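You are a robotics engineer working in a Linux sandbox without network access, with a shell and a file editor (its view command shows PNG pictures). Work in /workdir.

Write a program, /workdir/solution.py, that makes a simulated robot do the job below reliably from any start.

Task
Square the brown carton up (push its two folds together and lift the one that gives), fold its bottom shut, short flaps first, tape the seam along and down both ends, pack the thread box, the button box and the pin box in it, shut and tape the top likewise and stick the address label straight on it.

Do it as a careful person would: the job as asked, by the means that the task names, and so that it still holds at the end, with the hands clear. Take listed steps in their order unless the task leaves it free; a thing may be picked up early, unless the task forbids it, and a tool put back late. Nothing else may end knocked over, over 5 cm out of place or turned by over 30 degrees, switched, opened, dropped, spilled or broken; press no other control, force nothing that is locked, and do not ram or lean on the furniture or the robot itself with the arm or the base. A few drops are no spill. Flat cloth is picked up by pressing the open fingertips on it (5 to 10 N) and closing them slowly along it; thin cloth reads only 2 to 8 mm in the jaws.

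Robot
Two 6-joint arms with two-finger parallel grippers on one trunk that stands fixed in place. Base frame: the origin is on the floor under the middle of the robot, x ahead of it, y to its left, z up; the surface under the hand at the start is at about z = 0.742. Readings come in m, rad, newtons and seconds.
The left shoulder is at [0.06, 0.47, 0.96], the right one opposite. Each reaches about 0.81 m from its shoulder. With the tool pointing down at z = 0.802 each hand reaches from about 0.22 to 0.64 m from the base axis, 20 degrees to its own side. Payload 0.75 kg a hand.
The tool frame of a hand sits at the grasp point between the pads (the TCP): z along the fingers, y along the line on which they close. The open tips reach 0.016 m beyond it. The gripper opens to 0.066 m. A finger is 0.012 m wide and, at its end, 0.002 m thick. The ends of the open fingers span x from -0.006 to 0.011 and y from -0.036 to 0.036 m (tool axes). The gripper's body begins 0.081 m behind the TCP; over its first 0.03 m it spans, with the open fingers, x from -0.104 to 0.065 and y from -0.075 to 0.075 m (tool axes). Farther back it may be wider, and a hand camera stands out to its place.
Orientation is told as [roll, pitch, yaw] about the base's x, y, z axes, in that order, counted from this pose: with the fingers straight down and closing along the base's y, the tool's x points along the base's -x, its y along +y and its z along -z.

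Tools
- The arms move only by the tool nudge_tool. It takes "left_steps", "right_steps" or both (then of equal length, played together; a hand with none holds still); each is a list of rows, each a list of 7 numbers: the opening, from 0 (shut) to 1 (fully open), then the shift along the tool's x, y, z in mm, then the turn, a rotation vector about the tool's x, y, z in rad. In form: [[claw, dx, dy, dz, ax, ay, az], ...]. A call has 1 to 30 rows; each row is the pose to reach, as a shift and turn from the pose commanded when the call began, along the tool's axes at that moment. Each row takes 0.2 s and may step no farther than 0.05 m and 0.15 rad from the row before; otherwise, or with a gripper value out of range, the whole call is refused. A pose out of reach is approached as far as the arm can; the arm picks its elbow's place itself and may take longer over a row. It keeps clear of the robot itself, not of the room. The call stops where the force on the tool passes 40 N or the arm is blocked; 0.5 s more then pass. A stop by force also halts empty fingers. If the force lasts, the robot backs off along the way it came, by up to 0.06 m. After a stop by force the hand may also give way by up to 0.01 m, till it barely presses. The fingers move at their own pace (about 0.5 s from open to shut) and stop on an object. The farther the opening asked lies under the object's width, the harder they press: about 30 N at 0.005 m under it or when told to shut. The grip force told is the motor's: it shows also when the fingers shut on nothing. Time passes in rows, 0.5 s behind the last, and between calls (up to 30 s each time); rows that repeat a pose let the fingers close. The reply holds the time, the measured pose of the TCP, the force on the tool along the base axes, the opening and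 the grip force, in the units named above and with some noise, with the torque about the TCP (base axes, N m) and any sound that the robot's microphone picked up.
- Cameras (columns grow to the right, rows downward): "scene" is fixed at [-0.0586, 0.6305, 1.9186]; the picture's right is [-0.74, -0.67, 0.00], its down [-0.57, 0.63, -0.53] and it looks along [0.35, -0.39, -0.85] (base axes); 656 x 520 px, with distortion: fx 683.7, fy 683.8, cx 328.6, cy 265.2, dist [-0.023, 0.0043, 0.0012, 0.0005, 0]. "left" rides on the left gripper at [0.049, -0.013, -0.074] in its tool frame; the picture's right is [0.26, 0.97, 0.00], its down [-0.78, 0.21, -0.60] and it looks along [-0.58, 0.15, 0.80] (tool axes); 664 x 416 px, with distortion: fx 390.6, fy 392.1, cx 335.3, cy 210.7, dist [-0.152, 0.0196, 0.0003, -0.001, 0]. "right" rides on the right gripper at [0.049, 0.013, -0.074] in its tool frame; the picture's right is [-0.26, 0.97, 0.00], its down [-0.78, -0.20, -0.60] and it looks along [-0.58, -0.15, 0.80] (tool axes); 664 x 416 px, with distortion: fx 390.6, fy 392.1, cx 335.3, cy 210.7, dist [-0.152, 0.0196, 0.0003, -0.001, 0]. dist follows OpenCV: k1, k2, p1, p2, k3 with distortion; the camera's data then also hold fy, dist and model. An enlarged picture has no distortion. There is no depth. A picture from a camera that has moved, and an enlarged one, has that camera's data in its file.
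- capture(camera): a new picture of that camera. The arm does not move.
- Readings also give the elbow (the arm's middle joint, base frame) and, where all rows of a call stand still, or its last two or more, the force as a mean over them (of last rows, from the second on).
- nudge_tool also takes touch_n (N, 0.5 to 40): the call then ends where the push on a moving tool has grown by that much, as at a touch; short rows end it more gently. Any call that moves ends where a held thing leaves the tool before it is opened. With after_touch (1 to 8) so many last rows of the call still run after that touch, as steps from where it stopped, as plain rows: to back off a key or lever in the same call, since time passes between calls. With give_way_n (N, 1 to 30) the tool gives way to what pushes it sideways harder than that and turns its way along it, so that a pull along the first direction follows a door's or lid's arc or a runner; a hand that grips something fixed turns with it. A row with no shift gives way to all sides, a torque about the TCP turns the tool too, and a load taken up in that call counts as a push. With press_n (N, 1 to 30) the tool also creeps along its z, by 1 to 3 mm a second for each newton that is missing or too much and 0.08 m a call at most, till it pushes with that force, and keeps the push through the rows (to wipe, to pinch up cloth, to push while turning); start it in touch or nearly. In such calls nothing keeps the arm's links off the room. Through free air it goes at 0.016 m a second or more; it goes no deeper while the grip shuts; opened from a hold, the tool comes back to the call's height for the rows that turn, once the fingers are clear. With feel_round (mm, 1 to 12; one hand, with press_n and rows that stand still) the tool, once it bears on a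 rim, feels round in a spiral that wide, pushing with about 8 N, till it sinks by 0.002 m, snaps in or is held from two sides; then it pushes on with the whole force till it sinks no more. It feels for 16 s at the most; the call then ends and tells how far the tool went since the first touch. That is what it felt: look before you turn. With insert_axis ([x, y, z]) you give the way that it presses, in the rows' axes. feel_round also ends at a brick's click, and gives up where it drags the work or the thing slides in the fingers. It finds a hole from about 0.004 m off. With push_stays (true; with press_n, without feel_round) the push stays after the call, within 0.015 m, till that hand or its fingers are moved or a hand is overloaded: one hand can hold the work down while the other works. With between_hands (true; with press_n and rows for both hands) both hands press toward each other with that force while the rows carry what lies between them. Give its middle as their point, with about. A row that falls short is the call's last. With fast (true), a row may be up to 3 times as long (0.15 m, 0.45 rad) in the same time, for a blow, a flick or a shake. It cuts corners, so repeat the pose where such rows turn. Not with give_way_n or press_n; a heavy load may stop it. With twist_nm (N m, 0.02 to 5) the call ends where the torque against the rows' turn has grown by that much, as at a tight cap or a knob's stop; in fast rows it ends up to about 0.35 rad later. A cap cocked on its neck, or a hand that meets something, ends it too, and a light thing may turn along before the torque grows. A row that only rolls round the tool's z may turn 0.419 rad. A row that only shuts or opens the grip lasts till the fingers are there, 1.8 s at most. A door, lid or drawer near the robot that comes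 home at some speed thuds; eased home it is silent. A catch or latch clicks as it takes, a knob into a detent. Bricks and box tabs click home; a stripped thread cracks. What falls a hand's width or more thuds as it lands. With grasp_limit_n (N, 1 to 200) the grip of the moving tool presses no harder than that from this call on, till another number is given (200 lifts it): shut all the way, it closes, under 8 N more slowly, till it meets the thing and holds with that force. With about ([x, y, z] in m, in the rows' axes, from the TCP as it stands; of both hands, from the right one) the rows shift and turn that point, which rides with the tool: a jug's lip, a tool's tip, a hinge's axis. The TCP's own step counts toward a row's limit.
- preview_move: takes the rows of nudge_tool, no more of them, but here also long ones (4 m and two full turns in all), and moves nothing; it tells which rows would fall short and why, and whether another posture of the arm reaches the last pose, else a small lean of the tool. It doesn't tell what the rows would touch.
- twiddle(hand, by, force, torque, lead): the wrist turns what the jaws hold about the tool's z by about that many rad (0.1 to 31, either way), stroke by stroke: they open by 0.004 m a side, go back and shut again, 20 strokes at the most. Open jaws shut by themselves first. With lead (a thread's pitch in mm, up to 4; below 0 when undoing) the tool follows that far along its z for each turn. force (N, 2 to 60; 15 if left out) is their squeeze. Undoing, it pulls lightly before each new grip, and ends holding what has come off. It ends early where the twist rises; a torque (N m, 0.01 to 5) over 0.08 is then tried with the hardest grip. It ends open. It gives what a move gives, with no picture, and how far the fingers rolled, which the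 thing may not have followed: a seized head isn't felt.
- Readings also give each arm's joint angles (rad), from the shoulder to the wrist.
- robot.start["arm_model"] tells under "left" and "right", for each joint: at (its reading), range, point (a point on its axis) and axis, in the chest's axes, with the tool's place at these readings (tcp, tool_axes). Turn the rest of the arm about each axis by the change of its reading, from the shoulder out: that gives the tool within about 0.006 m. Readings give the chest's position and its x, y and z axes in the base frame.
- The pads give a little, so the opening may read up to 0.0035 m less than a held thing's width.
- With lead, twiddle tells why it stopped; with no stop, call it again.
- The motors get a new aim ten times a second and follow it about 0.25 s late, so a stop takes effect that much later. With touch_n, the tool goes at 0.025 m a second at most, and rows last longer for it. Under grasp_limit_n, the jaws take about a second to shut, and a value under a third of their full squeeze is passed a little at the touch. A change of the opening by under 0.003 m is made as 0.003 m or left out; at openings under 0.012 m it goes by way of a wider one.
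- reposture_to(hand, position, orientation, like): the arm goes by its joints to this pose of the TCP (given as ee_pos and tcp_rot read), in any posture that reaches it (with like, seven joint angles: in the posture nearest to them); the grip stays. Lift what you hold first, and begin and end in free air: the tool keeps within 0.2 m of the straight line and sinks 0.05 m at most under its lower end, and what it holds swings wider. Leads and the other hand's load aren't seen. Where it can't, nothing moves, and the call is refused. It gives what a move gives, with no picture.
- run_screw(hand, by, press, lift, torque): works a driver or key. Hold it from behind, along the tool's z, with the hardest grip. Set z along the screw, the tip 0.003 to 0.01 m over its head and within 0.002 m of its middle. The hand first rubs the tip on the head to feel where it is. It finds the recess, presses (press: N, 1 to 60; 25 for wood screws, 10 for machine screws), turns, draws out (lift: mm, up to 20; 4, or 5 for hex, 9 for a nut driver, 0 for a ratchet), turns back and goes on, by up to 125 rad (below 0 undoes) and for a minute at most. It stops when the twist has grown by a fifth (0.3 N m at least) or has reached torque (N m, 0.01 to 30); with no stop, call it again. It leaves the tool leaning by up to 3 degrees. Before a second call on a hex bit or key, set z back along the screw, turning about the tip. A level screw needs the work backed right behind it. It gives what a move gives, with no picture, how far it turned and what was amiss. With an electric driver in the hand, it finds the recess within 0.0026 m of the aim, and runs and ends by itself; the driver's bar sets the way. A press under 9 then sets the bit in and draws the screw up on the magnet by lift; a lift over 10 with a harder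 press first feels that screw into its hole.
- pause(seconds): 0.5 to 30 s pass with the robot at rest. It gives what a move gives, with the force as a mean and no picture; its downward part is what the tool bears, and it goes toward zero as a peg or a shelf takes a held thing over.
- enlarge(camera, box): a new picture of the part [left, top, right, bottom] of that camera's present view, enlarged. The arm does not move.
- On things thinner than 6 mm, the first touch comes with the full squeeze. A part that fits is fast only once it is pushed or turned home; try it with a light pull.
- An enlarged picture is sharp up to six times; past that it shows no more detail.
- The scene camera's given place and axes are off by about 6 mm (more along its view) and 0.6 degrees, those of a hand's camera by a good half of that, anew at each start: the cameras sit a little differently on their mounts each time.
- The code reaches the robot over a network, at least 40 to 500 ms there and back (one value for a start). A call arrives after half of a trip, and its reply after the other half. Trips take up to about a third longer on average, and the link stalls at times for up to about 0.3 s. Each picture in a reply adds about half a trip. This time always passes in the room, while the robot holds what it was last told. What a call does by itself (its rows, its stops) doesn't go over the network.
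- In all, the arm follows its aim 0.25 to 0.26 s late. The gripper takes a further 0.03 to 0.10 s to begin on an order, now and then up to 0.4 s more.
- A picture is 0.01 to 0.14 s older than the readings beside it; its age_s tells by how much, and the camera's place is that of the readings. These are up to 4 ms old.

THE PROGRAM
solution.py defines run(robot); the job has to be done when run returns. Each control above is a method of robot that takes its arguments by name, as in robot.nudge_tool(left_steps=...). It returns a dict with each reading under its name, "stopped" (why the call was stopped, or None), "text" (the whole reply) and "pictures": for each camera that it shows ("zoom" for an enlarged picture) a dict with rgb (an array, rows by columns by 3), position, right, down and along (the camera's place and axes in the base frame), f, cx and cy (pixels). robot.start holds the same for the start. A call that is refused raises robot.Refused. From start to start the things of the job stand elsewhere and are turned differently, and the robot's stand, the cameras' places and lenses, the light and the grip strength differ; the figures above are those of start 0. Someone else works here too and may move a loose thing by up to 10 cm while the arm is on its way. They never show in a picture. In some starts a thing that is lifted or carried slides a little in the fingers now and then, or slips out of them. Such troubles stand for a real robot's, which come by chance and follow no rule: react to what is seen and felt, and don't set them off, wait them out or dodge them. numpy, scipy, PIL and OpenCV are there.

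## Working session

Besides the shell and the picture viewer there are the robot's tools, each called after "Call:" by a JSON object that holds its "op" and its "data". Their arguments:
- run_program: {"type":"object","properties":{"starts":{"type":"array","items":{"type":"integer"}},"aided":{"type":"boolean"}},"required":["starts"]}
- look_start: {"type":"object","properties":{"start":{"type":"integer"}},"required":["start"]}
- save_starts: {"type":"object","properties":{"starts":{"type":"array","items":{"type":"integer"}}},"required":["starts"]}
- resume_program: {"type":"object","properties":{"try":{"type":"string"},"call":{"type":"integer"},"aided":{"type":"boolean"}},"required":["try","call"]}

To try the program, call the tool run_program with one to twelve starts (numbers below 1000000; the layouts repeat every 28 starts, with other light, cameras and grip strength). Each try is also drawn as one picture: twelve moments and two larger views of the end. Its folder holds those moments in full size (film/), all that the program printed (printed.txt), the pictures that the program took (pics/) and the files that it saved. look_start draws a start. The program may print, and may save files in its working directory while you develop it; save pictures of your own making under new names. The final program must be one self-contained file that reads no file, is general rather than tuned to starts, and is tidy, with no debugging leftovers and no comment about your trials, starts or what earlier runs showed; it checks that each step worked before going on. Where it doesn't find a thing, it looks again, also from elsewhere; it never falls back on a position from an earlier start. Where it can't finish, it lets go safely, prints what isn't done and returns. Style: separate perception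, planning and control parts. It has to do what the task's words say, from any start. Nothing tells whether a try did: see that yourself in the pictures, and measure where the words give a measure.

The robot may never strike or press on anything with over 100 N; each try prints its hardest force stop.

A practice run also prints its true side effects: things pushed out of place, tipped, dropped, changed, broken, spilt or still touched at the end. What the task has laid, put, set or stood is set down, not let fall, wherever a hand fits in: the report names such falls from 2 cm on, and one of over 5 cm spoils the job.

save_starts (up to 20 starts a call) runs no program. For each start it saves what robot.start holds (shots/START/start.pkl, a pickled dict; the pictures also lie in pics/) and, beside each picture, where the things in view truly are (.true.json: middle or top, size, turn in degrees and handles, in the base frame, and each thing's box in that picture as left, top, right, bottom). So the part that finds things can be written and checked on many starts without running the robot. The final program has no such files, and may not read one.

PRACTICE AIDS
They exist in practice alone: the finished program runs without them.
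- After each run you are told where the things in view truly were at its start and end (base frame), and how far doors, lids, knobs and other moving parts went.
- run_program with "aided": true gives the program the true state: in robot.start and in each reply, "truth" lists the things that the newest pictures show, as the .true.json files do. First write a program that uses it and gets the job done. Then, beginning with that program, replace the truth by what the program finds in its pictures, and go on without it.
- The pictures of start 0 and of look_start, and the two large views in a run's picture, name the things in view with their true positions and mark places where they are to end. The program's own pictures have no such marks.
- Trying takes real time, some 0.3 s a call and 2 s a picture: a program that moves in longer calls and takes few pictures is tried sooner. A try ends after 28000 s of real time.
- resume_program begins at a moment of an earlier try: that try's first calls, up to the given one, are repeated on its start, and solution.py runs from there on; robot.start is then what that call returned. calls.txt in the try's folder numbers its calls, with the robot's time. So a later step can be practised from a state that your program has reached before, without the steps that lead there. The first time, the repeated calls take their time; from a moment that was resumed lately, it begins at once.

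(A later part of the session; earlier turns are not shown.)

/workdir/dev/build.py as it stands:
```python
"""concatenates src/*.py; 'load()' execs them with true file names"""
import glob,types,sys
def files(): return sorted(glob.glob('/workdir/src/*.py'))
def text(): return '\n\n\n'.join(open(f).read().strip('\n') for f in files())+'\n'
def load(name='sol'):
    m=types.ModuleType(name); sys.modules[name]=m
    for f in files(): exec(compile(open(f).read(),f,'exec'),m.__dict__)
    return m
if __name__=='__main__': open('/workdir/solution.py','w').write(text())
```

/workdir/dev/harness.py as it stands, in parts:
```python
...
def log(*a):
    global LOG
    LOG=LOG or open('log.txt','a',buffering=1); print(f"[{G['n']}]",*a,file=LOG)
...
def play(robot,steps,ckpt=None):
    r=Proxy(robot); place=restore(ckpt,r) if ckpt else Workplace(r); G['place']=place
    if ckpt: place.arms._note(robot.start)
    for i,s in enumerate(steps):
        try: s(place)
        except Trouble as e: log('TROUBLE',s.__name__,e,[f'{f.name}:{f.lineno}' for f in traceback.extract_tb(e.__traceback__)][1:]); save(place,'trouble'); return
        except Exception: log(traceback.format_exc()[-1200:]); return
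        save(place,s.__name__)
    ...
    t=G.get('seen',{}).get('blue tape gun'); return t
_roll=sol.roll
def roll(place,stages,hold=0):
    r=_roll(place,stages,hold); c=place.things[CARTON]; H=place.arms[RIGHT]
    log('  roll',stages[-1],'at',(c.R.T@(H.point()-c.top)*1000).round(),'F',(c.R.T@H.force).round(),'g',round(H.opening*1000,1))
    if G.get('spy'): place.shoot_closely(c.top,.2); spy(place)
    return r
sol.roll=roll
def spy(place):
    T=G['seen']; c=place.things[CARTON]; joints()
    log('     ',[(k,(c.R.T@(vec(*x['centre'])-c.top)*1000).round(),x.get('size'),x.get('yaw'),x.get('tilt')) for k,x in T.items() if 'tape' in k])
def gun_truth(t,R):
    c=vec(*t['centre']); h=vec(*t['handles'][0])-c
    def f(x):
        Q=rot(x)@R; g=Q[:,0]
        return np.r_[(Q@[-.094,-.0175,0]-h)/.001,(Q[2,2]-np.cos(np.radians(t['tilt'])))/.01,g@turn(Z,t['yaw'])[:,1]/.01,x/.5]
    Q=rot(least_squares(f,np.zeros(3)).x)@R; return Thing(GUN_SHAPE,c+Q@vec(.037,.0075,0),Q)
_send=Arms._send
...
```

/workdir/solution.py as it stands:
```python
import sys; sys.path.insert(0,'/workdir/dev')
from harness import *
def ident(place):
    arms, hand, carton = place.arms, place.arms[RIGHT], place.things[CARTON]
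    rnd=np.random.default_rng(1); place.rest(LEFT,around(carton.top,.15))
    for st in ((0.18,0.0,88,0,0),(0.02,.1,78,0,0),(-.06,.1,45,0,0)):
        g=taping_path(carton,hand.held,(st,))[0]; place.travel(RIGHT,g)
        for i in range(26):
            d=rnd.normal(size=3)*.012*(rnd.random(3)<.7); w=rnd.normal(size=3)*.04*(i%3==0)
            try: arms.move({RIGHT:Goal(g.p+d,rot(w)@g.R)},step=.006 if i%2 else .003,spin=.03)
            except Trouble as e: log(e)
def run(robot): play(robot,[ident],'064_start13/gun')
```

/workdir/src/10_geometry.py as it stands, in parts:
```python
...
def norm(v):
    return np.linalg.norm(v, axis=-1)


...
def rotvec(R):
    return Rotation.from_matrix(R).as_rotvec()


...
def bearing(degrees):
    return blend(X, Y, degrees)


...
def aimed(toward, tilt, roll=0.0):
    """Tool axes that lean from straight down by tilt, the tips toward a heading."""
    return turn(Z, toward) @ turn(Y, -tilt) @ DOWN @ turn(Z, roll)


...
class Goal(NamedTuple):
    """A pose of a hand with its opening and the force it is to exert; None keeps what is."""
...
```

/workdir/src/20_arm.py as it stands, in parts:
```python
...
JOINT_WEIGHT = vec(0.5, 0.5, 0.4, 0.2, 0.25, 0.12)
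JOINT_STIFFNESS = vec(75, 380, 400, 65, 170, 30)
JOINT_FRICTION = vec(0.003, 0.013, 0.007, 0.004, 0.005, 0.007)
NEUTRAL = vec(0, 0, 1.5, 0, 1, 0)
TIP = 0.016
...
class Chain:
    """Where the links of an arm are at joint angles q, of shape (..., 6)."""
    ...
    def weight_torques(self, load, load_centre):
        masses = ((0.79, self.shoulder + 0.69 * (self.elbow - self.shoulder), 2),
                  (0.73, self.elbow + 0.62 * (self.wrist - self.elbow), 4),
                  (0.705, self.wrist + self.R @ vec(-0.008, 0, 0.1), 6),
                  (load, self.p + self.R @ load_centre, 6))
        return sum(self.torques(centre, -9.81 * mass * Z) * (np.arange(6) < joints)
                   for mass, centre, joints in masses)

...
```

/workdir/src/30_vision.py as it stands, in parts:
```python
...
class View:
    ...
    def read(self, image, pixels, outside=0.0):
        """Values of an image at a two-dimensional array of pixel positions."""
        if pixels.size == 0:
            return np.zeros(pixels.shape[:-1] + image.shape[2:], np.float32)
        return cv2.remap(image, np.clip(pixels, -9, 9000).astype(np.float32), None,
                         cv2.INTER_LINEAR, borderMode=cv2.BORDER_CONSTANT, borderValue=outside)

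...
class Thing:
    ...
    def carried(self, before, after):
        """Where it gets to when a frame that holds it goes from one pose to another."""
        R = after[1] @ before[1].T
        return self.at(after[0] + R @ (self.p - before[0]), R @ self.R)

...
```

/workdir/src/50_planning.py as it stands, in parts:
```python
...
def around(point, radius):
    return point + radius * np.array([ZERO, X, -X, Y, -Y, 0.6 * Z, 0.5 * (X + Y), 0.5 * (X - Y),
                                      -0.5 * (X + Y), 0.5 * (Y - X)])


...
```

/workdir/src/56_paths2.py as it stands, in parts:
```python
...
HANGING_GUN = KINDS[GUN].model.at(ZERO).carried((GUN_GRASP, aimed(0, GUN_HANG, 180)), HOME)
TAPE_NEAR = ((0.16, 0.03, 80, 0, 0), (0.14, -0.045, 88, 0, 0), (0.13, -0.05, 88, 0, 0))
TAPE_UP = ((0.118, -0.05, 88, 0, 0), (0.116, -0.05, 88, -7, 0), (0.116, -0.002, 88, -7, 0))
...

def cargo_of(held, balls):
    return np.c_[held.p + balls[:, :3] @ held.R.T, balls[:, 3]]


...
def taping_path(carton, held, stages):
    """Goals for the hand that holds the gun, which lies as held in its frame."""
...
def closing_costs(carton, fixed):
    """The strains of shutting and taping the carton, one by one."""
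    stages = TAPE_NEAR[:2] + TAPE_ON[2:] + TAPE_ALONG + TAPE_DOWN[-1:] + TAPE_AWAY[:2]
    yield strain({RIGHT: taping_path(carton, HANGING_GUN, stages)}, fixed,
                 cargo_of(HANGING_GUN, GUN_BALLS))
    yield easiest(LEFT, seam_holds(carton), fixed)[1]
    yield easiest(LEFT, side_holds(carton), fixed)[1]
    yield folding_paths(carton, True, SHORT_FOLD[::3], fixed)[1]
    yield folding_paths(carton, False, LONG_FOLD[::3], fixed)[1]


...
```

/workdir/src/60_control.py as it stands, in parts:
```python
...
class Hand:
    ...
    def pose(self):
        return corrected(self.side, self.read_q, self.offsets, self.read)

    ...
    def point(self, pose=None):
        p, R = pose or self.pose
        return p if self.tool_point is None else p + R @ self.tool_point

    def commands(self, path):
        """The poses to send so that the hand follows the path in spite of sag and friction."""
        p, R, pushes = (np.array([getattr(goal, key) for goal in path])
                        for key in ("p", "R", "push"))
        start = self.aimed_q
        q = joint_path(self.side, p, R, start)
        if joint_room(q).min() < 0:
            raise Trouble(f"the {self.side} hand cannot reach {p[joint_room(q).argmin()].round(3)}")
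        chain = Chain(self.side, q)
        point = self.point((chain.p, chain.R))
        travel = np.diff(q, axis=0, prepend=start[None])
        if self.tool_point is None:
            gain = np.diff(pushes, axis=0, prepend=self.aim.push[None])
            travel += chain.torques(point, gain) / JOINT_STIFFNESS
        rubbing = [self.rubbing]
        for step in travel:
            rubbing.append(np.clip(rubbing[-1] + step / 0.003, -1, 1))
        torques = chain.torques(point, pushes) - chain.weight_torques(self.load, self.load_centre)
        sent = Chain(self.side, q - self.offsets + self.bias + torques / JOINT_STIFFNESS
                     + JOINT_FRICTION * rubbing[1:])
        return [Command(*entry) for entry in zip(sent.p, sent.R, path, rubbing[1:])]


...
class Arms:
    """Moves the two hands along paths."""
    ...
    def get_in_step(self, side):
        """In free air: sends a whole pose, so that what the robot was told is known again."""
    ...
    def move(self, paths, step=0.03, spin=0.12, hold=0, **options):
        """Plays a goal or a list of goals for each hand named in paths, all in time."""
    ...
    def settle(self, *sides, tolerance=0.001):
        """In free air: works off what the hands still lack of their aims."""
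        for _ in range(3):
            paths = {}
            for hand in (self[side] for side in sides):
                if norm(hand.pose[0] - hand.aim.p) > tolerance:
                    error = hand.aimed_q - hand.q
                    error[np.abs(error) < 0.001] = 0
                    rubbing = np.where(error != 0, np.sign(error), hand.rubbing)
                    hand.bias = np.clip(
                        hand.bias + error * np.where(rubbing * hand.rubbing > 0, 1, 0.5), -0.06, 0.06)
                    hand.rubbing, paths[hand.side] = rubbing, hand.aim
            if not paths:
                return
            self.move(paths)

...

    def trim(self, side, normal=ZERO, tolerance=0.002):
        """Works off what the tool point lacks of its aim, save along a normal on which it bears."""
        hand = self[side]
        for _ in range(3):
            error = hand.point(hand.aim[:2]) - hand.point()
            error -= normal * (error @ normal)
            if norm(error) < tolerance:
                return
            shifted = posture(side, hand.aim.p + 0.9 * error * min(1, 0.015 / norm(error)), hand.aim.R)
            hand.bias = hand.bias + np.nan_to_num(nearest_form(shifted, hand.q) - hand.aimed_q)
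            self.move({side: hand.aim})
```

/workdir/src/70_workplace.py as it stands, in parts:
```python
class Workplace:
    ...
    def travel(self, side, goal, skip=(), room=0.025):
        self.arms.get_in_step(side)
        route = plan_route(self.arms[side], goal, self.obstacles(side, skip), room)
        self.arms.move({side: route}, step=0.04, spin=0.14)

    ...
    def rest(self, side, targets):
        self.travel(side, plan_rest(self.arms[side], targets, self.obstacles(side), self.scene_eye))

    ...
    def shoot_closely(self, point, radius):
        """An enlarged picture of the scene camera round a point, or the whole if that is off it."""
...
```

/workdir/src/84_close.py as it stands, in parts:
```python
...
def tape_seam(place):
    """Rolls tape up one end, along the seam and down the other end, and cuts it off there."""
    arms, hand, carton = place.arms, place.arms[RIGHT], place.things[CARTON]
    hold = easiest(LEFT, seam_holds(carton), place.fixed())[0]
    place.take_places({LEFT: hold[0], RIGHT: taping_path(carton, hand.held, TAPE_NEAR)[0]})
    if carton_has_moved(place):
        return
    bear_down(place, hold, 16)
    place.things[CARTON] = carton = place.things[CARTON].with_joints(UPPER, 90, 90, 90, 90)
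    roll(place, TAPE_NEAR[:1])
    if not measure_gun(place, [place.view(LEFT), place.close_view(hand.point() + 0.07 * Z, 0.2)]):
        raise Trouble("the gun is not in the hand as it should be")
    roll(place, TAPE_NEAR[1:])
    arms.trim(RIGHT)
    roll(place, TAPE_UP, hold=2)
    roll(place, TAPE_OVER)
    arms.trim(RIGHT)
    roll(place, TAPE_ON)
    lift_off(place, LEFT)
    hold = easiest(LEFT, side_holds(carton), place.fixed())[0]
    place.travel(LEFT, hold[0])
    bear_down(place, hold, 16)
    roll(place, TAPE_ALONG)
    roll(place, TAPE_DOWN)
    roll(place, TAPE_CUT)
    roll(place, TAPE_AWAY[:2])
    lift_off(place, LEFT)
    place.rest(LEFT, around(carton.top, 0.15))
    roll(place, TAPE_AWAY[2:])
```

```bash
cd /workdir && cut -c1-200 runs/066*/log.txt | head -20; cat > /tmp/t5.py <<'E'
import sys; sys.path.insert(0,'/workdir/dev')
from harness import *
def moves(run):
    f=open(f'/workdir/runs/{run}/moves.pkl','rb'); o=[]
    while True:
        try: o.append(pickle.load(f))
        except EOFError: return o
if __name__=='__main__':
  for m in moves(sys.argv[1]):
    if m['side']!=RIGHT: continue
    q=m['read']; c=Chain(RIGHT,q); w=-c.weight_torques(m['load'],m['centre'])
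    e=m['sent'][-1]-q
    print(m['n'],q.round(1),'mv',((q-m['before'])*1000).round().astype(int),'e-g',((e-w/JOINT_STIFFNESS)*1000).round().astype(int),'w',w.round(1)[1:])
E
python3 /tmp/t5.py 066_start13
```

```text
[270] the right hand cannot reach [ 0.601 -0.111  1.106]
[272] !! stopped in row 3 (right hand): the force on the tool passed its limit at 40 N (the readings are from after the stop); the commanded pose is now the measured one
[272] stopped in row 3 (right hand): the force on the tool passed its limit at 40 N (the readings are from after the stop); the commanded pose is now the measured one
[273] !! stopped in row 3 (right hand): the force on the tool passed its limit at 40 N (the readings are from after the stop); the commanded pose is now the measured one
[273] stopped in row 3 (right hand): the force on the tool passed its limit at 40 N (the readings are from after the stop); the commanded pose is now the measured one
[274] !! stopped in row 3 (right hand): the force on the tool passed its limit at 40 N (the readings are from after the stop); the commanded pose is now the measured one
[274] stopped in row 3 (right hand): the force on the tool passed its limit at 40 N (the readings are from after the stop); the commanded pose is now the measured one
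[275] !! stopped in row 4 (right hand): the force on the tool passed its limit at 40 N (the readings are from after the stop); the commanded pose is now the measured one
[275] stopped in row 4 (right hand): the force on the tool passed its limit at 40 N (the readings are from after the stop); the commanded pose is now the measured one
[276] !! stopped in row 3 (right hand): the force on the tool passed its limit at 40 N (the readings are from after the stop); the commanded pose is now the measured one
[276] stopped in row 3 (right hand): the force on the tool passed its limit at 40 N (the readings are from after the stop); the commanded pose is now the measured one
[277] !! stopped in row 3 (right hand): the force on the tool passed its limit at 40 N (the readings are from after the stop); the commanded pose is now the measured one
[277] stopped in row 3 (right hand): the force on the tool passed its limit at 40 N (the readings are from after the stop); the commanded pose is now the measured one
[278] !! stopped in row 3 (right hand): the force on the tool passed its limit at 40 N (the readings are from after the stop); the commanded pose is now the measured one
[278] stopped in row 3 (right hand): the force on the tool passed its limit at 40 N (the readings are from after the stop); the commanded pose is now the measured one
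[279] !! stopped in row 5 (right hand): the force on the tool passed its limit at 40 N (the readings are from after the stop); the commanded pose is now the measured one
[279] stopped in row 5 (right hand): the force on the tool passed its limit at 40 N (the readings are from after the stop); the commanded pose is now the measured one
[279] the right hand cannot reach [ 0.611 -0.116  1.102]
[280] !! stopped in row 3 (right hand): the force on the tool passed its limit at 40 N (the readings are from after the stop); the commanded pose is now the measured one
[280] stopped in row 3 (right hand): the force on the tool passed its limit at 40 N (the readings are from after the stop); the commanded pose is now the measured one
269 [0.3 0.7 0.9 0.3 1.2 0.5] mv [  201    64  -358   -78   -89 -1009] e-g [-1 18 -8 -2 -5  2] w [-10.7  -5.2   0.6  -0.4   0.1]
270 [ 0.5  0.7  0.6  0.3  1.2 -0.5] mv [ 223   34 -317  -51   -2 -960] e-g [ -2  15 -39   0  20  -4] w [-11.2  -5.5   0.3  -1.   -0.1]
271 [ 0.5  0.8  0.4  0.3  1.3 -0.5] mv [  -5   52 -145   -5   75   28] e-g [ -3  31 -47  -1  26   6] w [-11.3  -5.4   0.3  -1.   -0.1]
286 [ 0.5  0.6  0.6  0.3  1.2 -0.5] mv [  23 -139  -17  -52   28   28] e-g [  3   1 -14  -8  18   6] w [-11.   -5.5   0.2  -1.   -0.1]
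287 [ 0.5  0.7  0.5  0.3  1.2 -0.5] mv [ -17   43 -102   23   39    7] e-g [ -1  47 -27   4  25   3] w [-11.1  -5.5   0.3  -1.1  -0.1]
288 [ 0.5  0.7  0.5  0.3  1.2 -0.5] mv [  5  -3  42   7 -27  -5] e-g [  3  13 -28  -6  25   5] w [-11.1  -5.5   0.3  -1.   -0.1]
289 [ 0.5  0.5  0.9  0.3  1.  -0.6] mv [  21 -161  316   21 -195 -114] e-g [-2  4 -5  1 16 -8] w [-10.6  -5.8   0.3  -1.1  -0.1]
290 [ 0.5  0.6  0.6  0.3  1.2 -0.5] mv [ -21  119 -230  -21  143   89] e-g [-5 39 -7 -1 13  3] w [-11.   -5.6   0.3  -1.1  -0.1]
291 [ 0.5  0.7  0.4  0.3  1.2 -0.4] mv [  38   96 -182  -37   73   65] e-g [  0  48 -22   2  18   3] w [-11.3  -5.5   0.2  -1.1  -0.1]
292 [ 0.5  0.5  0.8  0.3  1.1 -0.6] mv [ -43 -195  365   80 -165 -103] e-g [-1  2 -2 -8  7  5] w [-10.6  -5.7   0.3  -1.1  -0.1]
293 [ 0.5  0.6  0.7  0.3  1.2 -0.5] mv [  -2   47 -122  -36   85   33] e-g [ -2  45 -30  -7  29   7] w [-10.8  -5.6   0.3  -1.1  -0.1]
295 [ 0.9  0.7  0.2 -0.1  1.5 -0.2] mv [ 443    7 -332 -429  246  325] e-g [ 2 -4 20 -6 -9  2] w [-10.3  -4.8  -0.3  -1.1  -0.1]
296 [ 0.9  0.6  0.4 -0.2  1.4 -0.1] mv [  4 -54 152  -9 -89  16] e-g [  3 -47  52  -2 -28   3] w [-10.3  -5.   -0.4  -1.1  -0.1]
297 [ 0.9  0.5  0.6 -0.1  1.3 -0.2] mv [ -16  -98  222   32 -129  -34] e-g [ -2 -32  24   6 -17 -10] w [-10.   -5.3  -0.3  -1.1  -0.1]
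298 [ 0.9  0.5  0.5 -0.2  1.4 -0.1] mv [  17    4 -109  -30  105   37] e-g [  7  10 -12  -7   7   3] w [-9.8 -5.1 -0.4 -1.1 -0.1]
299 [ 0.9  0.5  0.6 -0.1  1.3 -0.2] mv [-36 -56 130  42 -96 -23] e-g [ -6 -18  -3  13   1 -13] w [-9.7 -5.3 -0.3 -1.1 -0.1]
300 [ 0.9  0.6  0.3 -0.1  1.4 -0.2] mv [  23  145 -288  -30  158    9] e-g [  3  15 -12  -6   5 -11] w [-10.1  -4.9  -0.3  -1.1  -0.1]
301 [ 0.9  0.5  0.6 -0.1  1.3 -0.1] mv [   3 -105  235   -8 -165   56] e-g [ -1 -27  14   4  -5  -1] w [-9.9 -5.3 -0.4 -1.1 -0.1]
302 [ 1.   0.5  0.5 -0.2  1.4 -0.1] mv [ 23  33 -92 -13  94 -30] e-g [  3  10  -3  -5   5 -12] w [-9.9 -5.1 -0.4 -1.1 -0.1]
303 [ 0.9  0.6  0.5 -0.2  1.4 -0.1] mv [-14  32  -7   9 -26 -15] e-g [-1  9  2  2 -8 -4] w [-10.2  -5.2  -0.4  -1.1  -0.1]
304 [ 1.   0.6  0.3 -0.2  1.5 -0.1] mv [  21   82 -201  -50  101   10] e-g [  0  31 -43   3  23 -14] w [-10.3  -4.9  -0.4  -1.1  -0.1]
305 [ 1.   0.5  0.6 -0.2  1.3 -0.1] mv [  19 -185  346  -30 -190   84] e-g [  3 -26  12  -3 -10   4] w [-9.7 -5.3 -0.5 -1.2 -0.1]
306 [ 0.9  0.6  0.4 -0.2  1.4 -0.2] mv [ -46  115 -224   80  158 -100] e-g [  0  35 -53   8  27 -15] w [-10.   -5.   -0.4  -1.1  -0.1]
307 [ 1.   0.5  0.5 -0.2  1.4 -0.1] mv [ 21 -65 128 -10 -52  27] e-g [  3 -25  14  -5  -9  -2] w [-9.8 -5.1 -0.4 -1.1 -0.1]
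308 [ 0.9  0.5  0.5 -0.1  1.3 -0.2] mv [-33  12  10  21 -26 -32] e-g [ 1  3 11  2 -7 -6] w [-10.   -5.2  -0.4  -1.1  -0.1]
309 [ 0.9  0.6  0.3 -0.1  1.5 -0.2] mv [  12  114 -255    0  134   -5] e-g [  4  21 -27  -6  14 -12] w [-10.2  -4.8  -0.3  -1.1  -0.1]
```

```bash
cd /workdir && cat > solution.py <<'E'
import sys; sys.path.insert(0,'/workdir/dev')
from harness import *
def ident(place):
    arms, hand, carton = place.arms, place.arms[RIGHT], place.things[CARTON]
    rnd=np.random.default_rng(1); place.rest(LEFT,around(carton.top,.15))
    for st in ((0.14,0.0,76,0,0),(-.06,.06,45,0,0)):
        g=taping_path(carton,hand.held,(st,))[0].by(-.05*carton.v+(st[0]>0)*.03*carton.u); place.travel(RIGHT,g); d=ZERO
        for i in range(36):
            d=.6*d+rnd.normal(size=3)*(.008 if i%4==0 else .003)*(rnd.random(3)<.7)
            try: arms.move({RIGHT:Goal(g.p+d,g.R)},step=.006)
            except Trouble as e: log(e)
def run(robot): play(robot,[ident],'064_start13/gun')
E
```

```text
(no output)
```

Call:
{"op": "resume_program", "data": {"try": "064_start13", "call": 266, "aided": true}}

```text
start 13: the program ran to its end; ended at 764 s after 77 calls; force stops 0; side effects: pc gun is still touched; picture: runs/067_start13/film.png
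truly, at the start (base frame, m): brown carton middle [0.397, 0.148, 0.744], turned 2.0 degrees; thread box middle [0.38, 0.367, 0.757], turned -45.0 degrees; brown carton inside top [0.398, 0.106, 0.815], turned 2.0 degrees; button box middle [0.61, 0.355, 0.756], turned -111.0 degrees; pin box middle [0.405, 0.516, 0.753], turned 100.0 degrees; address label middle [0.338, -0.191, 0.815], turned -117.0 degrees; brown carton left bottom flap middle [0.369, 0.067, 0.75], turned to 0.0 degrees (shut 90.0, open 0.0); brown carton front bottom flap middle [0.399, 0.064, 0.744], turned to 0.0 degrees (shut 90.0, open 0.0); brown carton left wall middle [0.367, 0.147, 0.75], turned to 2.0 degrees (shut 90.0, open 0.0); label feeder middle [0.368, -0.206, 0.777], turned -117.0 degrees; brown carton left top flap middle [0.364, 0.227, 0.75], turned to 0.0 degrees (shut 90.0, open 0.0); brown carton front top flap middle [0.394, 0.232, 0.744], turned to 0.0 degrees (shut 90.0, open 0.0); brown carton back top flap middle [0.534, 0.236, 0.753], turned to 0.0 degrees (shut 90.0, open 0.0); brown carton back bottom flap middle [0.539, 0.068, 0.753], turned to 0.0 degrees (shut 90.0, open 0.0); brown carton back wall middle [0.536, 0.152, 0.753], turned to 178.0 degrees (shut 90.0, open 0.0); brown carton right bottom flap middle [0.569, 0.073, 0.746], turned to -0.0 degrees (shut 90.0, open 0.0)
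truly, at the end (base frame, m): brown carton middle [0.384, -0.06, 0.861], turned -36.0 degrees; thread box middle [0.32, 0.381, 0.757], turned 14.0 degrees; button box middle [0.595, 0.389, 0.756], turned -171.0 degrees; pin box middle [0.405, 0.516, 0.753], turned 100.0 degrees; address label middle [0.338, -0.191, 0.815], turned -117.0 degrees; blue tape gun middle [0.296, 0.024, 1.096], turned -29.0 degrees; brown carton left bottom flap middle [0.373, 0.036, 0.906], turned to 88.1 degrees (shut 90.0, open 0.0); brown carton front bottom flap middle [0.4, -0.036, 0.931], turned to 53.1 degrees (shut 90.0, open 0.0); brown carton left wall middle [0.344, 0.057, 0.861], turned to 88.4 degrees (shut 90.0, open 0.0); brown carton back bottom flap middle [0.454, 0.032, 0.931], turned to 51.6 degrees (shut 90.0, open 0.0); brown carton right bottom flap middle [0.481, -0.04, 0.906], turned to 88.0 degrees (shut 90.0, open 0.0); brown carton back wall middle [0.47, 0.055, 0.861], turned to 91.6 degrees (shut 90.0, open 0.0); brown carton left top flap middle [0.344, 0.057, 0.781], turned to -0.0 degrees (shut 90.0, open 0.0); brown carton right wall middle [0.51, -0.062, 0.861], turned to 88.4 degrees (shut 90.0, open 0.0); brown carton front top flap middle [0.384, -0.059, 0.777], turned to 1.1 degrees (shut 90.0, open 0.0); brown carton back top flap middle [0.47, 0.055, 0.777], turned to 0.5 degrees (shut 90.0, open 0.0)
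truly, parts that move: brown carton left bottom flap turns from 90 (shut) to 0 (open) degrees: 0 at the start, 0 to 88.5 on the way, 88.1 at the end; brown carton front bottom flap turns from 90 (shut) to 0 (open) degrees: 0 at the start, 0 to 62.6 on the way, 53.1 at the end; brown carton left wall turns from 90 (shut) to 0 (open) degrees: 2 at the start, 2 to 88.4 on the way, 88.4 at the end; brown carton left top flap turns from 90 (shut) to 0 (open) degrees: 0 at the start, 0 to 0 on the way, -0 at the end; brown carton front top flap turns from 90 (shut) to 0 (open) degrees: 0 at the start, 0 to 2 on the way, 1.1 at the end; brown carton back top flap turns from 90 (shut) to 0 (open) degrees: 0 at the start, 0 to 0.5 on the way, 0.5 at the end; brown carton back bottom flap turns from 90 (shut) to 0 (open) degrees: 0 at the start, 0 to 51.7 on the way, 51.6 at the end; brown carton back wall turns from 90 (shut) to 0 (open) degrees: 178 at the start, 91.6 to 178 on the way, 91.6 at the end
```

```bash
cd /workdir && cut -c1-200 runs/067*/log.txt | head -5; python3 /tmp/t5.py 067_start13 | cut -c1-112 | awk 'NR<=40' ; cp /tmp/t5.py dev/moves.py
```

```text
[343] CKPT ident t=764 real=128
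269 [0.3 0.5 1.3 0.2 1.  0.5] mv [ 236 -140   52 -208 -340 -939] e-g [ -1 -20  -1   2 -10  -7] w [-9.6 -5.2  0.4
270 [ 0.6  0.3  1.2  0.1  0.9 -0.5] mv [  297  -162   -63  -129  -117 -1027] e-g [  1 -22 -12  -3   4 -11] w [-9
271 [ 0.6  0.3  1.2  0.1  0.9 -0.5] mv [ 14   7 -27 -19  15  28] e-g [ -1  12 -16   4  13  -7] w [-9.4 -5.9 -0.1
272 [ 0.6  0.3  1.2  0.1  0.9 -0.5] mv [-2  0  0  2  2 -3] e-g [ -5 -24  14   8  -2 -18] w [-9.4 -5.9 -0.1 -1.2 
273 [ 0.6  0.3  1.2  0.1  0.9 -0.5] mv [ -5  -9  26   5 -12  -9] e-g [ -3 -25  12   9  -5 -17] w [-9.3 -5.9 -0.1
274 [ 0.6  0.3  1.2  0.1  0.9 -0.5] mv [ -2 -10  17   4  -9  -5] e-g [ -4 -22   5   8   1 -14] w [-9.3 -5.9 -0.1
275 [ 0.6  0.2  1.4  0.1  0.8 -0.5] mv [ -2 -91 122   5 -33  -7] e-g [ -5 -23  13   8  -4 -16] w [-8.7 -5.9 -0.1
276 [ 0.6  0.2  1.3  0.1  0.8 -0.5] mv [ 12  42 -61 -11  14  16] e-g [  0  15 -16   0  12  -1] w [-9.  -5.9 -0.1
277 [ 0.6  0.3  1.3  0.1  0.9 -0.5] mv [-15  24 -36  11  16 -16] e-g [ -2  14 -12   6   7 -12] w [-9.1 -5.9 -0.1
278 [ 0.6  0.3  1.2  0.1  0.9 -0.5] mv [ 0  4 -7  0  3  0] e-g [  0  14 -11   3   6  -7] w [-9.2 -5.9 -0.1 -1.2 
279 [ 0.6  0.3  1.2  0.1  0.9 -0.5] mv [ 10  21 -30  -9   7  12] e-g [  2  12 -10  -1   7   2] w [-9.3 -5.9 -0.1
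280 [ 0.6  0.3  1.2  0.1  0.9 -0.5] mv [-3  1  3  5 -5 -7] e-g [ -4  12  11   5  -7 -12] w [-9.3 -5.9 -0.1 -1.2 
281 [ 0.6  0.3  1.2  0.1  0.9 -0.5] mv [ -7   4 -10   6  17  -7] e-g [-1 10 -2  2 -7 -8] w [-9.3 -5.9 -0.1 -1.1 
282 [ 0.6  0.3  1.2  0.1  0.9 -0.5] mv [  0   2 -12   1   6  -3] e-g [-1 10 -3  0 -2 -2] w [-9.3 -5.9 -0.1 -1.2 
283 [ 0.6  0.3  1.2  0.1  0.9 -0.5] mv [ -9 -13  31   7 -20 -13] e-g [ -3 -24  14   4  -3  -6] w [-9.3 -5.9 -0.1
284 [ 0.6  0.3  1.3  0.1  0.9 -0.5] mv [ 10  -8  19 -12 -12  21] e-g [  1 -22   9   1  -1  -3] w [-9.2 -5.9 -0.1
285 [ 0.6  0.3  1.2  0.1  0.9 -0.5] mv [  7   0 -14  -5  14   7] e-g [ 3  7 -7 -3  5  3] w [-9.2 -5.9 -0.1 -1.2 
286 [ 0.6  0.3  1.2  0.1  0.9 -0.5] mv [  0  15 -27  -2   9   0] e-g [ 1 13 -8  0  5  1] w [-9.3 -5.9 -0.1 -1.2 
287 [ 0.6  0.3  1.2  0.1  0.9 -0.5] mv [-7  0  0  5  0 -7] e-g [ -3   5   4   8   1 -13] w [-9.3 -5.9 -0.1 -1.2 
288 [ 0.6  0.3  1.2  0.1  0.9 -0.5] mv [-5  6 -7  4  2 -5] e-g [ -3  15 -16   8  11 -13] w [-9.3 -5.9 -0.1 -1.2 
289 [ 0.6  0.3  1.2  0.1  0.9 -0.5] mv [ 19   0   5 -14  -2  23] e-g [  0 -12   4   0  -4  -2] w [-9.3 -5.9 -0.1
290 [ 0.6  0.3  1.2  0.1  0.9 -0.5] mv [-10   0  -5   9   2 -14] e-g [ -5  18 -15   7   1 -13] w [-9.3 -5.9 -0.1
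291 [ 0.6  0.3  1.2  0.1  0.9 -0.5] mv [ 12  43 -27  -7 -14  12] e-g [  3  13  -2  -4 -14   3] w [-9.6 -5.9 -0.1
292 [ 0.6  0.3  1.2  0.1  0.9 -0.5] mv [-12 -22  23  10   1 -16] e-g [ -2 -27  22   3  -4  -8] w [-9.5 -5.9 -0.1
293 [ 0.6  0.3  1.2  0.1  0.9 -0.5] mv [-5 -9 11  5 11 -8] e-g [ -2 -25  14   3  -8  -7] w [-9.4 -5.9 -0.1 -1.1 
294 [ 0.6  0.3  1.2  0.1  0.9 -0.5] mv [ 0 -7 13  0 -9  0] e-g [  3 -29  24  -1 -21  -1] w [-9.4 -5.9 -0.1 -1.1 
295 [ 0.6  0.3  1.2  0.1  0.9 -0.5] mv [ 14  -2  -7 -17 -10  26] e-g [ -2  10   5   5 -10 -10] w [-9.4 -5.9 -0.1
296 [ 0.6  0.3  1.2  0.1  0.9 -0.5] mv [  0   4 -10   0  14   0] e-g [-2 10  0  4 -4 -8] w [-9.4 -5.9 -0.1 -1.2 
297 [ 0.6  0.3  1.2  0.1  0.9 -0.5] mv [-14   0   0  10   7 -16] e-g [ -1 -20  11   8  -8 -15] w [-9.4 -5.9 -0.1
298 [ 0.6  0.3  1.2  0.1  0.9 -0.5] mv [ 1  0 -7  2  1  0] e-g [ 5  7  0 -2 -4  2] w [-9.4 -5.9 -0.1 -1.2 -0.1]
299 [ 0.6  0.3  1.1  0.   0.9 -0.4] mv [ 28  45 -77 -28  27  37] e-g [-2 15 -7  4  1 -5] w [-9.6 -5.9 -0.1 -1.2 
300 [ 0.6  0.3  1.1  0.1  0.9 -0.5] mv [-14  -5  18  12   1 -18] e-g [ -5 -28  23  10 -21 -16] w [-9.6 -5.9 -0.1
301 [ 0.6  0.3  1.2  0.1  0.9 -0.5] mv [ -1 -18  19   4  -5  -3] e-g [ -6 -19   5   8   2 -16] w [-9.5 -5.9 -0.1
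302 [ 0.6  0.3  1.2  0.1  0.9 -0.5] mv [ -2   0  10   2 -12  -4] e-g [ -5 -25  21   8 -16 -14] w [-9.5 -5.9 -0.1
303 [ 0.6  0.3  1.2  0.1  0.9 -0.5] mv [-14 -12 -12  12  23 -19] e-g [ -4 -22  -1   5   1  -9] w [-9.4 -5.9 -0.1
304 [ 0.6  0.3  1.2  0.1  0.9 -0.5] mv [ 10   0  16 -11 -18  19] e-g [-2 -9  6  5 -3 -7] w [-9.4 -5.9 -0.1 -1.2 
305 [ 0.6  0.3  1.2  0.1  0.9 -0.5] mv [-14  -9  24  13 -16 -21] e-g [ -2 -23   4   7   4 -12] w [-9.4 -5.9 -0.1
306 [ 0.6  0.3  1.2  0.1  0.9 -0.5] mv [-10   0  -1  12  -3 -12] e-g [ -3  14 -16   5   5 -15] w [-9.4 -5.9 -0.1
307 [ 1.5  0.4  1.1 -1.   1.3  0.3] mv [  913   124  -144 -1075   422   822] e-g [-3 11 -4 10  4 -1] w [-9.3 -5.
308 [ 1.5  0.4  1.1 -1.   1.3  0.4] mv [  7   0  39 -16 -12  37] e-g [ -1 -11   9   8  -5  -3] w [-9.3 -5.  -1.6
```

```bash
cd /workdir && cat > solution.py <<'E'
import sys; sys.path.insert(0,'/workdir/dev')
from harness import *
def ident(place):
    arms=place.arms; rnd=np.random.default_rng(1)
    for out,up,tilt in ((.2,.03,0),(.33,.0,10),(.46,-.02,5),(.5,.1,50),(.35,.2,60),(.25,.1,35)):
        G0={s:Goal(SHOULDER[s]+out*bearing(10*k)+up*Z,aimed(10*k,tilt,30),1.) for s,k in zip(SIDES,(1,-1))}
        for s in SIDES: arms.get_in_step(s)
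        arms.move(G0)
        for i in range(9):
            w=rnd.normal(size=3)*.05
            arms.move({s:Goal(g.p+rnd.normal(size=3)*.012,rot(w)@g.R) for s,g in G0.items()},step=.008,spin=.04)
def run(robot): play(robot,[ident])
E
```

```text
(no output)
```

Call:
{"op": "run_program", "data": {"starts": [13,0], "aided": true}}

```text
start 13: the program ran to its end; ended at 118 s after 62 calls; force stops 0; side effects: none; picture: runs/068_start13/film.png
truly, at the start (base frame, m): brown carton middle [0.397, 0.148, 0.744], turned 2.0 degrees; thread box middle [0.38, 0.367, 0.757], turned -45.0 degrees; brown carton inside top [0.398, 0.106, 0.815], turned 2.0 degrees; button box middle [0.61, 0.355, 0.756], turned -111.0 degrees; pin box middle [0.405, 0.516, 0.753], turned 100.0 degrees; address label middle [0.338, -0.191, 0.815], turned -117.0 degrees; brown carton left bottom flap middle [0.369, 0.067, 0.75], turned to 0.0 degrees (shut 90.0, open 0.0); brown carton front bottom flap middle [0.399, 0.064, 0.744], turned to 0.0 degrees (shut 90.0, open 0.0); brown carton left wall middle [0.367, 0.147, 0.75], turned to 2.0 degrees (shut 90.0, open 0.0); label feeder middle [0.368, -0.206, 0.777], turned -117.0 degrees; brown carton left top flap middle [0.364, 0.227, 0.75], turned to 0.0 degrees (shut 90.0, open 0.0); brown carton front top flap middle [0.394, 0.232, 0.744], turned to 0.0 degrees (shut 90.0, open 0.0); brown carton back top flap middle [0.534, 0.236, 0.753], turned to 0.0 degrees (shut 90.0, open 0.0); brown carton back bottom flap middle [0.539, 0.068, 0.753], turned to 0.0 degrees (shut 90.0, open 0.0); brown carton back wall middle [0.536, 0.152, 0.753], turned to 178.0 degrees (shut 90.0, open 0.0); brown carton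 right bottom flap middle [0.569, 0.073, 0.746], turned to -0.0 degrees (shut 90.0, open 0.0)
truly, at the end (base frame, m): brown carton middle [0.397, 0.148, 0.744], turned 2.0 degrees; thread box middle [0.38, 0.367, 0.757], turned -45.0 degrees; brown carton inside top [0.398, 0.106, 0.815], turned 2.0 degrees; button box middle [0.61, 0.355, 0.756], turned -111.0 degrees; pin box middle [0.405, 0.516, 0.753], turned 100.0 degrees; address label middle [0.338, -0.191, 0.815], turned -117.0 degrees; label feeder middle [0.368, -0.206, 0.777], turned -117.0 degrees; blue tape gun middle [0.546, -0.3, 0.769], turned 94.0 degrees; brown carton left top flap middle [0.364, 0.227, 0.75], turned to 0.0 degrees (shut 90.0, open 0.0); brown carton front top flap middle [0.394, 0.232, 0.744], turned to 0.0 degrees (shut 90.0, open 0.0)
truly, parts that move: brown carton left bottom flap turns from 90 (shut) to 0 (open) degrees: 0 at the start, 0 to 0 on the way, 0 at the end; brown carton front bottom flap turns from 90 (shut) to 0 (open) degrees: 0 at the start, 0 to 0 on the way, 0 at the end; brown carton left wall turns from 90 (shut) to 0 (open) degrees: 2 at the start, 2 to 2 on the way, 2 at the end; brown carton left top flap turns from 90 (shut) to 0 (open) degrees: 0 at the start, 0 to 0 on the way, 0 at the end; brown carton front top flap turns from 90 (shut) to 0 (open) degrees: 0 at the start, 0 to 0 on the way, 0 at the end; brown carton back top flap turns from 90 (shut) to 0 (open) degrees: 0 at the start, 0 to 0 on the way, 0 at the end; brown carton back bottom flap turns from 90 (shut) to 0 (open) degrees: 0 at the start, 0 to 0 on the way, 0 at the end; brown carton back wall turns from 90 (shut) to 0 (open) degrees: 178 at the start, 178 to 178 on the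 way, 178 at the end

start 0: the program ran to its end; ended at 98 s after 62 calls; force stops 0; side effects: none; picture: runs/068_start0/film.png
truly, at the start (base frame, m): brown carton middle [0.413, 0.12, 0.744], turned -90.0 degrees; thread box middle [0.337, 0.288, 0.758], turned 83.0 degrees; brown carton inside top [0.371, 0.12, 0.815], turned -90.0 degrees; button box middle [0.541, 0.365, 0.756], turned -105.0 degrees; pin box middle [0.332, 0.458, 0.753], turned 19.0 degrees; address label middle [0.343, -0.24, 0.815], turned -90.0 degrees; brown carton back bottom flap middle [0.329, -0.02, 0.753], turned to 0.0 degrees (shut 90.0, open 0.0); brown carton back wall middle [0.413, -0.02, 0.753], turned to 178.0 degrees (shut 90.0, open 0.0); brown carton back top flap middle [0.497, -0.02, 0.753], turned to 0.0 degrees (shut 90.0, open 0.0); brown carton front bottom flap middle [0.329, 0.12, 0.744], turned to 0.0 degrees (shut 90.0, open 0.0); brown carton left bottom flap middle [0.333, 0.15, 0.75], turned to 0.0 degrees (shut 90.0, open 0.0); brown carton left wall middle [0.413, 0.15, 0.75], turned to 2.0 degrees (shut 90.0, open 0.0); label feeder middle [0.376, -0.24, 0.777], turned -90.0 degrees; brown carton front top flap middle [0.497, 0.12, 0.744], turned to 0.0 degrees (shut 90.0, open 0.0); brown carton left top flap middle [0.493, 0.15, 0.75], turned to 0.0 degrees (shut 90.0, open 0.0); blue tape gun middle [0.552, -0.306, 0.769], turned 93.0 degrees
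truly, at the end (base frame, m): brown carton middle [0.413, 0.12, 0.744], turned -90.0 degrees; thread box middle [0.337, 0.288, 0.758], turned 83.0 degrees; brown carton inside top [0.371, 0.12, 0.815], turned -90.0 degrees; button box middle [0.541, 0.365, 0.756], turned -105.0 degrees; pin box middle [0.332, 0.458, 0.753], turned 19.0 degrees; address label middle [0.343, -0.24, 0.815], turned -90.0 degrees; label feeder middle [0.376, -0.24, 0.777], turned -90.0 degrees; blue tape gun middle [0.552, -0.306, 0.769], turned 93.0 degrees
truly, parts that move: brown carton back bottom flap turns from 90 (shut) to 0 (open) degrees: 0 at the start, 0 to 0 on the way, 0 at the end; brown carton back wall turns from 90 (shut) to 0 (open) degrees: 178 at the start, 178 to 178 on the way, 178 at the end; brown carton back top flap turns from 90 (shut) to 0 (open) degrees: 0 at the start, 0 to 0 on the way, 0 at the end; brown carton front bottom flap turns from 90 (shut) to 0 (open) degrees: 0 at the start, 0 to 0 on the way, 0 at the end; brown carton left bottom flap turns from 90 (shut) to 0 (open) degrees: 0 at the start, 0 to 0 on the way, 0 at the end; brown carton left wall turns from 90 (shut) to 0 (open) degrees: 2 at the start, 2 to 2 on the way, 2 at the end; brown carton front top flap turns from 90 (shut) to 0 (open) degrees: 0 at the start, 0 to 0 on the way, 0 at the end; brown carton left top flap turns from 90 (shut) to 0 (open) degrees: 0 at the start, 0 to 0 on the way, 0 at the end
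```

```bash
cd /workdir && cat > dev/fitfr.py <<'E'
import sys; sys.path.insert(0,'/workdir/dev')
from moves import *
def data(runs,sides=SIDES):
    D=[]
    for r in runs:
        for m in moves(r):
            if m['opt'] or not m['step'] or norm(m['push'])>0 or m['side'] not in sides: continue
            q=m['read']; mv=q-m['before']; last=m['sent'][-1]-m['sent'][0]
            if np.isnan(last).any() or q[2]<.7 or np.abs(mv).max()>.3: continue
            w=-Chain(m['side'],q).weight_torques(m['load'],m['centre']); D.append((m['sent'][-1]-q,w,mv,m['load'],q))
    return [np.array(x,float) for x in zip(*D)]
def fit(runs,sides=SIDES):
    e,w,mv,load,q=data(runs,sides); print(runs,sides,len(e))
    for j in range(6):
        k=np.abs(mv[:,j])>.008; s=np.sign(mv[k,j]); A=np.c_[w[k,j],s,s*np.abs(w[k,j]),np.ones(k.sum())]
        x=np.linalg.lstsq(A,e[k,j],rcond=None)[0]
        print('  ',j,k.sum(),'w',np.abs(w[k,j]).min().round(1),np.abs(w[k,j]).max().round(1),'x(mrad)',(x*1000).round(2),'rms',(np.std(A@x-e[k,j])*1000).round(1),'old',(np.sqrt(np.mean((w[k,j]/JOINT_STIFFNESS[j]+s*JOINT_FRICTION[j]-e[k,j])**2))*1000).round(1))
if __name__=='__main__':
    for r in ('068_start13','068_start0'):
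        for s in SIDES: fit([r],(s,))
    fit(['068_start13','068_start0','067_start13'])
E
python3 dev/fitfr.py
```

```text
['068_start13'] ('left',) 51
   0 46 w 0.0 0.0 x(mrad) [0.   3.68 0.   0.47] rms 4.6 old 4.6
   1 47 w 0.4 7.1 x(mrad) [ 2.69  3.01  1.57 -1.67] rms 2.8 old 6.9
   2 46 w 3.2 4.0 x(mrad) [4.02 1.26 1.83 5.28] rms 4.2 old 4.3
   3 49 w 0.0 0.1 x(mrad) [-66.55   2.4  103.71  -0.76] rms 5.1 old 5.7
   4 48 w 0.0 0.6 x(mrad) [4.91 3.97 1.99 0.84] rms 4.2 old 4.4
   5 51 w 0.0 0.0 x(mrad) [214.79  -0.5  358.12   1.14] rms 5.9 old 7.8
['068_start13'] ('right',) 49
   0 46 w 0.0 0.0 x(mrad) [ 0.    3.12  0.   -0.18] rms 2.7 old 2.7
   1 42 w 0.6 6.5 x(mrad) [ 2.44  4.81  1.43 -3.79] rms 2.5 old 6.5
   2 45 w 3.2 4.0 x(mrad) [ 2.16 -1.55  2.44 -0.93] rms 2.9 old 3.0
   3 46 w 0.0 0.1 x(mrad) [ 78.93   3.35 -39.21   1.91] rms 3.9 old 4.5
   4 46 w 0.0 0.6 x(mrad) [4.45 4.47 2.59 0.75] rms 3.4 old 3.7
   5 48 w 0.0 0.0 x(mrad) [91.13  1.85 74.08  1.07] rms 4.6 old 6.4
['068_start0'] ('left',) 51
   0 46 w 0.0 0.0 x(mrad) [0.   2.66 0.   0.25] rms 3.2 old 3.2
   1 48 w 0.4 7.1 x(mrad) [ 2.44  4.32  1.37 -1.89] rms 2.3 old 5.8
   2 48 w 3.2 4.0 x(mrad) [ 5.37 12.42 -1.42  8.35] rms 3.0 old 3.8
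   3 48 w 0.0 0.1 x(mrad) [ -5.66   4.36 -11.08  -1.34] rms 5.3 old 5.4
   4 48 w 0.0 0.6 x(mrad) [4.89 4.05 0.03 2.32] rms 3.4 old 4.4
   5 50 w 0.0 0.0 x(mrad) [ 76.06   1.06 117.34  -0.37] rms 6.3 old 7.9
['068_start0'] ('right',) 49
   0 44 w 0.0 0.0 x(mrad) [0.   3.8  0.   0.14] rms 2.7 old 2.9
   1 42 w 0.6 6.5 x(mrad) [ 2.33  4.55  1.03 -3.63] rms 2.7 old 7.2
   2 44 w 3.2 4.0 x(mrad) [4.58 0.93 1.92 7.95] rms 3.1 old 3.3
   3 43 w 0.0 0.1 x(mrad) [15.99  4.46  1.8  -0.82] rms 3.8 old 3.9
   4 47 w 0.0 0.6 x(mrad) [ 0.84  4.05 -0.1  -0.78] rms 3.5 old 3.9
   5 48 w 0.0 0.0 x(mrad) [74.8   3.18 43.95  1.57] rms 4.7 old 5.8
['068_start13', '068_start0', '067_start13'] ('left', 'right') 272
   0 210 w 0.0 0.0 x(mrad) [ 0.    3.07  0.   -0.01] rms 3.3 old 3.3
   1 213 w 0.4 9.6 x(mrad) [ 2.87  3.75  1.51 -1.72] rms 3.0 old 6.8
   2 235 w 3.2 5.9 x(mrad) [ 0.93  4.84  0.72 -5.86] rms 4.6 old 4.9
   3 208 w 0.0 1.6 x(mrad) [10.2   3.95 -1.48 -0.18] rms 4.9 old 5.1
   4 228 w 0.0 1.2 x(mrad) [7.16 4.14 0.56 1.19] rms 4.5 old 4.6
   5 239 w 0.0 0.2 x(mrad) [72.65  2.84 15.53  0.41] rms 5.7 old 7.4
```

```bash
cd /workdir && python3 - <<'E'
p='src/20_arm.py'; s=open(p).read()
s=s.replace("""JOINT_STIFFNESS = vec(75, 380, 400, 65, 170, 30)
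JOINT_FRICTION = vec(0.003, 0.013, 0.007, 0.004, 0.005, 0.007)
""","""JOINT_STIFFNESS = vec(75, 330, 400, 75, 165, 25)
JOINT_FRICTION = vec(0.003, 0.0037, 0.0037, 0.004, 0.004, 0.004)
JOINT_DRAG = vec(0.15, 0.5, 0.4, 0.1, 0.15, 0.1)
""")
open(p,'w').write(s)
p='src/60_control.py'; s=open(p).read()
s=s.replace("""        sent = Chain(self.side, q - self.offsets + self.bias + torques / JOINT_STIFFNESS
                     + JOINT_FRICTION * rubbing[1:])
""","""        sag = torques / JOINT_STIFFNESS
        lag = (JOINT_FRICTION + JOINT_DRAG * np.abs(sag)) * rubbing[1:]
        sent = Chain(self.side, q - self.offsets + self.bias + sag + lag)
""")
s=s.replace("""                if norm(hand.pose[0] - hand.aim.p) > tolerance:
""","""                if norm(hand.point() - hand.point(hand.aim[:2])) > tolerance:
""")
a=s.index("    def trim(self"); s=s[:a].rstrip()+"\n"
open(p,'w').write(s)
p='src/56_paths2.py'; s=open(p).read()
a=s.index("TAPE_NEAR ="); b=s.index("def cargo_of")
s=s[:a]+'''TAPE_NEAR = ((0.155, 0.03, 72, 0, 0), (0.135, -0.04, 78, 0, 0), (0.124, -0.04, 78, 0, 0))
TAPE_UP = ((0.116, -0.04, 78, 0, 0), (0.109, -0.04, 78, -7, 0), (0.109, -0.002, 78, -7, 0))
TAPE_OVER = ((0.111, 0.008, 78, -4, 0), (0.111, 0.023, 77, -1, 0))
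TAPE_IN = ((0.088, 0.021, 77, -1, 0),)
TAPE_ON = ((0.085, 0.014, 77, -1, -12), (0.035, 0.014, 77, -1, -12))
TAPE_ALONG = ((-0.03, 0.014, 65, -1, -12), (-0.09, 0.014, 45, -1, -10), (-0.092, 0.015, 30, 0, -4))
TAPE_OFF = ((-0.106, 0.013, 29, 0, -6), (-0.116, 0.009, 28, 0, -3))
TAPE_DOWN = ((-0.115, -0.002, 28, 4, -1), (-0.112, -0.012, 28, 7, 0), (-0.112, -0.036, 28, 7, 0))
TAPE_CUT = ((-0.112, -0.036, 54, 6, 0),)
TAPE_AWAY = ((-0.135, -0.036, 58, 0, 0), (-0.135, 0.03, 62, 0, 0), (-0.1, 0.05, 62, 0, 0))


'''+s[b:]
s=s.replace("TAPE_NEAR[:2] + TAPE_ON[2:] + TAPE_ALONG + TAPE_DOWN[-1:] + TAPE_AWAY[:2]","TAPE_NEAR[:2] + TAPE_OVER[1:] + TAPE_ALONG + TAPE_DOWN[-1:] + TAPE_AWAY[:2]")
open(p,'w').write(s)
p='src/84_close.py'; s=open(p).read()
s=s.replace("""    arms.trim(RIGHT)
    roll(place, TAPE_UP, hold=2)
    roll(place, TAPE_OVER)
    arms.trim(RIGHT)
    roll(place, TAPE_ON)
""","""    arms.settle(RIGHT, tolerance=0.003)
    roll(place, TAPE_UP, hold=2)
    for stages in (TAPE_OVER, TAPE_IN):
        roll(place, stages)
        arms.settle(RIGHT, tolerance=0.004)
    roll(place, TAPE_ON)
""").replace("""    roll(place, TAPE_DOWN)
""","""    roll(place, TAPE_OFF)
    roll(place, TAPE_DOWN)
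""").replace("""    roll(place, TAPE_NEAR[:1])
""","")
open(p,'w').write(s)
p='dev/harness.py'; s=open(p).read()
a=s.index("_roll=sol.roll"); b=s.index("def gun_truth")
s=s[:a]+'''_roll=sol.roll
def roll(place,stages,hold=0):
    r=_roll(place,stages,hold); spy(place,stages[-1]); return r
sol.roll=roll
def spy(place,tag):
    c=place.things[CARTON]; H=place.arms[RIGHT]; o=''
    if G.get('spy'):
        place.shoot_closely(H.point(),.1); g=H.held.carried(HOME,H.pose); T=G['seen']
        if 'blue tape gun' in T: t=gun_truth(T['blue tape gun'],g.R); o=f"true {(c.R.T@(t.point(ROLLER)-c.top)*1000).round()} rot {np.degrees(rotvec(g.R.T@t.R)).round(1)} {T.get('brown carton',{}).get('centre')}"
    log('  roll',tag,'at',(c.R.T@(H.point()-c.top)*1000).round(),o,'F',(c.R.T@H.force).round(),'g',round(H.opening*1000,1),'q2',H.q[2].round(2))
_settle=Arms.settle
def settle(s,*sides,**k):
    n=G['n']; e0=[(s[h].point()-s[h].point(s[h].aim[:2]))*1000 for h in sides]; _settle(s,*sides,**k)
    if G.get('spy'): log('  settle',G['n']-n,[(a.round(),((s[h].point()-s[h].point(s[h].aim[:2]))*1000).round()) for a,h in zip(e0,sides)])
Arms.settle=settle
'''+s[b:]
open(p,'w').write(s)
E
cat > solution.py <<'E'
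import sys; sys.path.insert(0,'/workdir/dev')
from harness import *
G['spy']=1
def run(robot): play(robot,[tape_seam,put_gun],'064_start13/gun')
E
```

```text
(no output)
```

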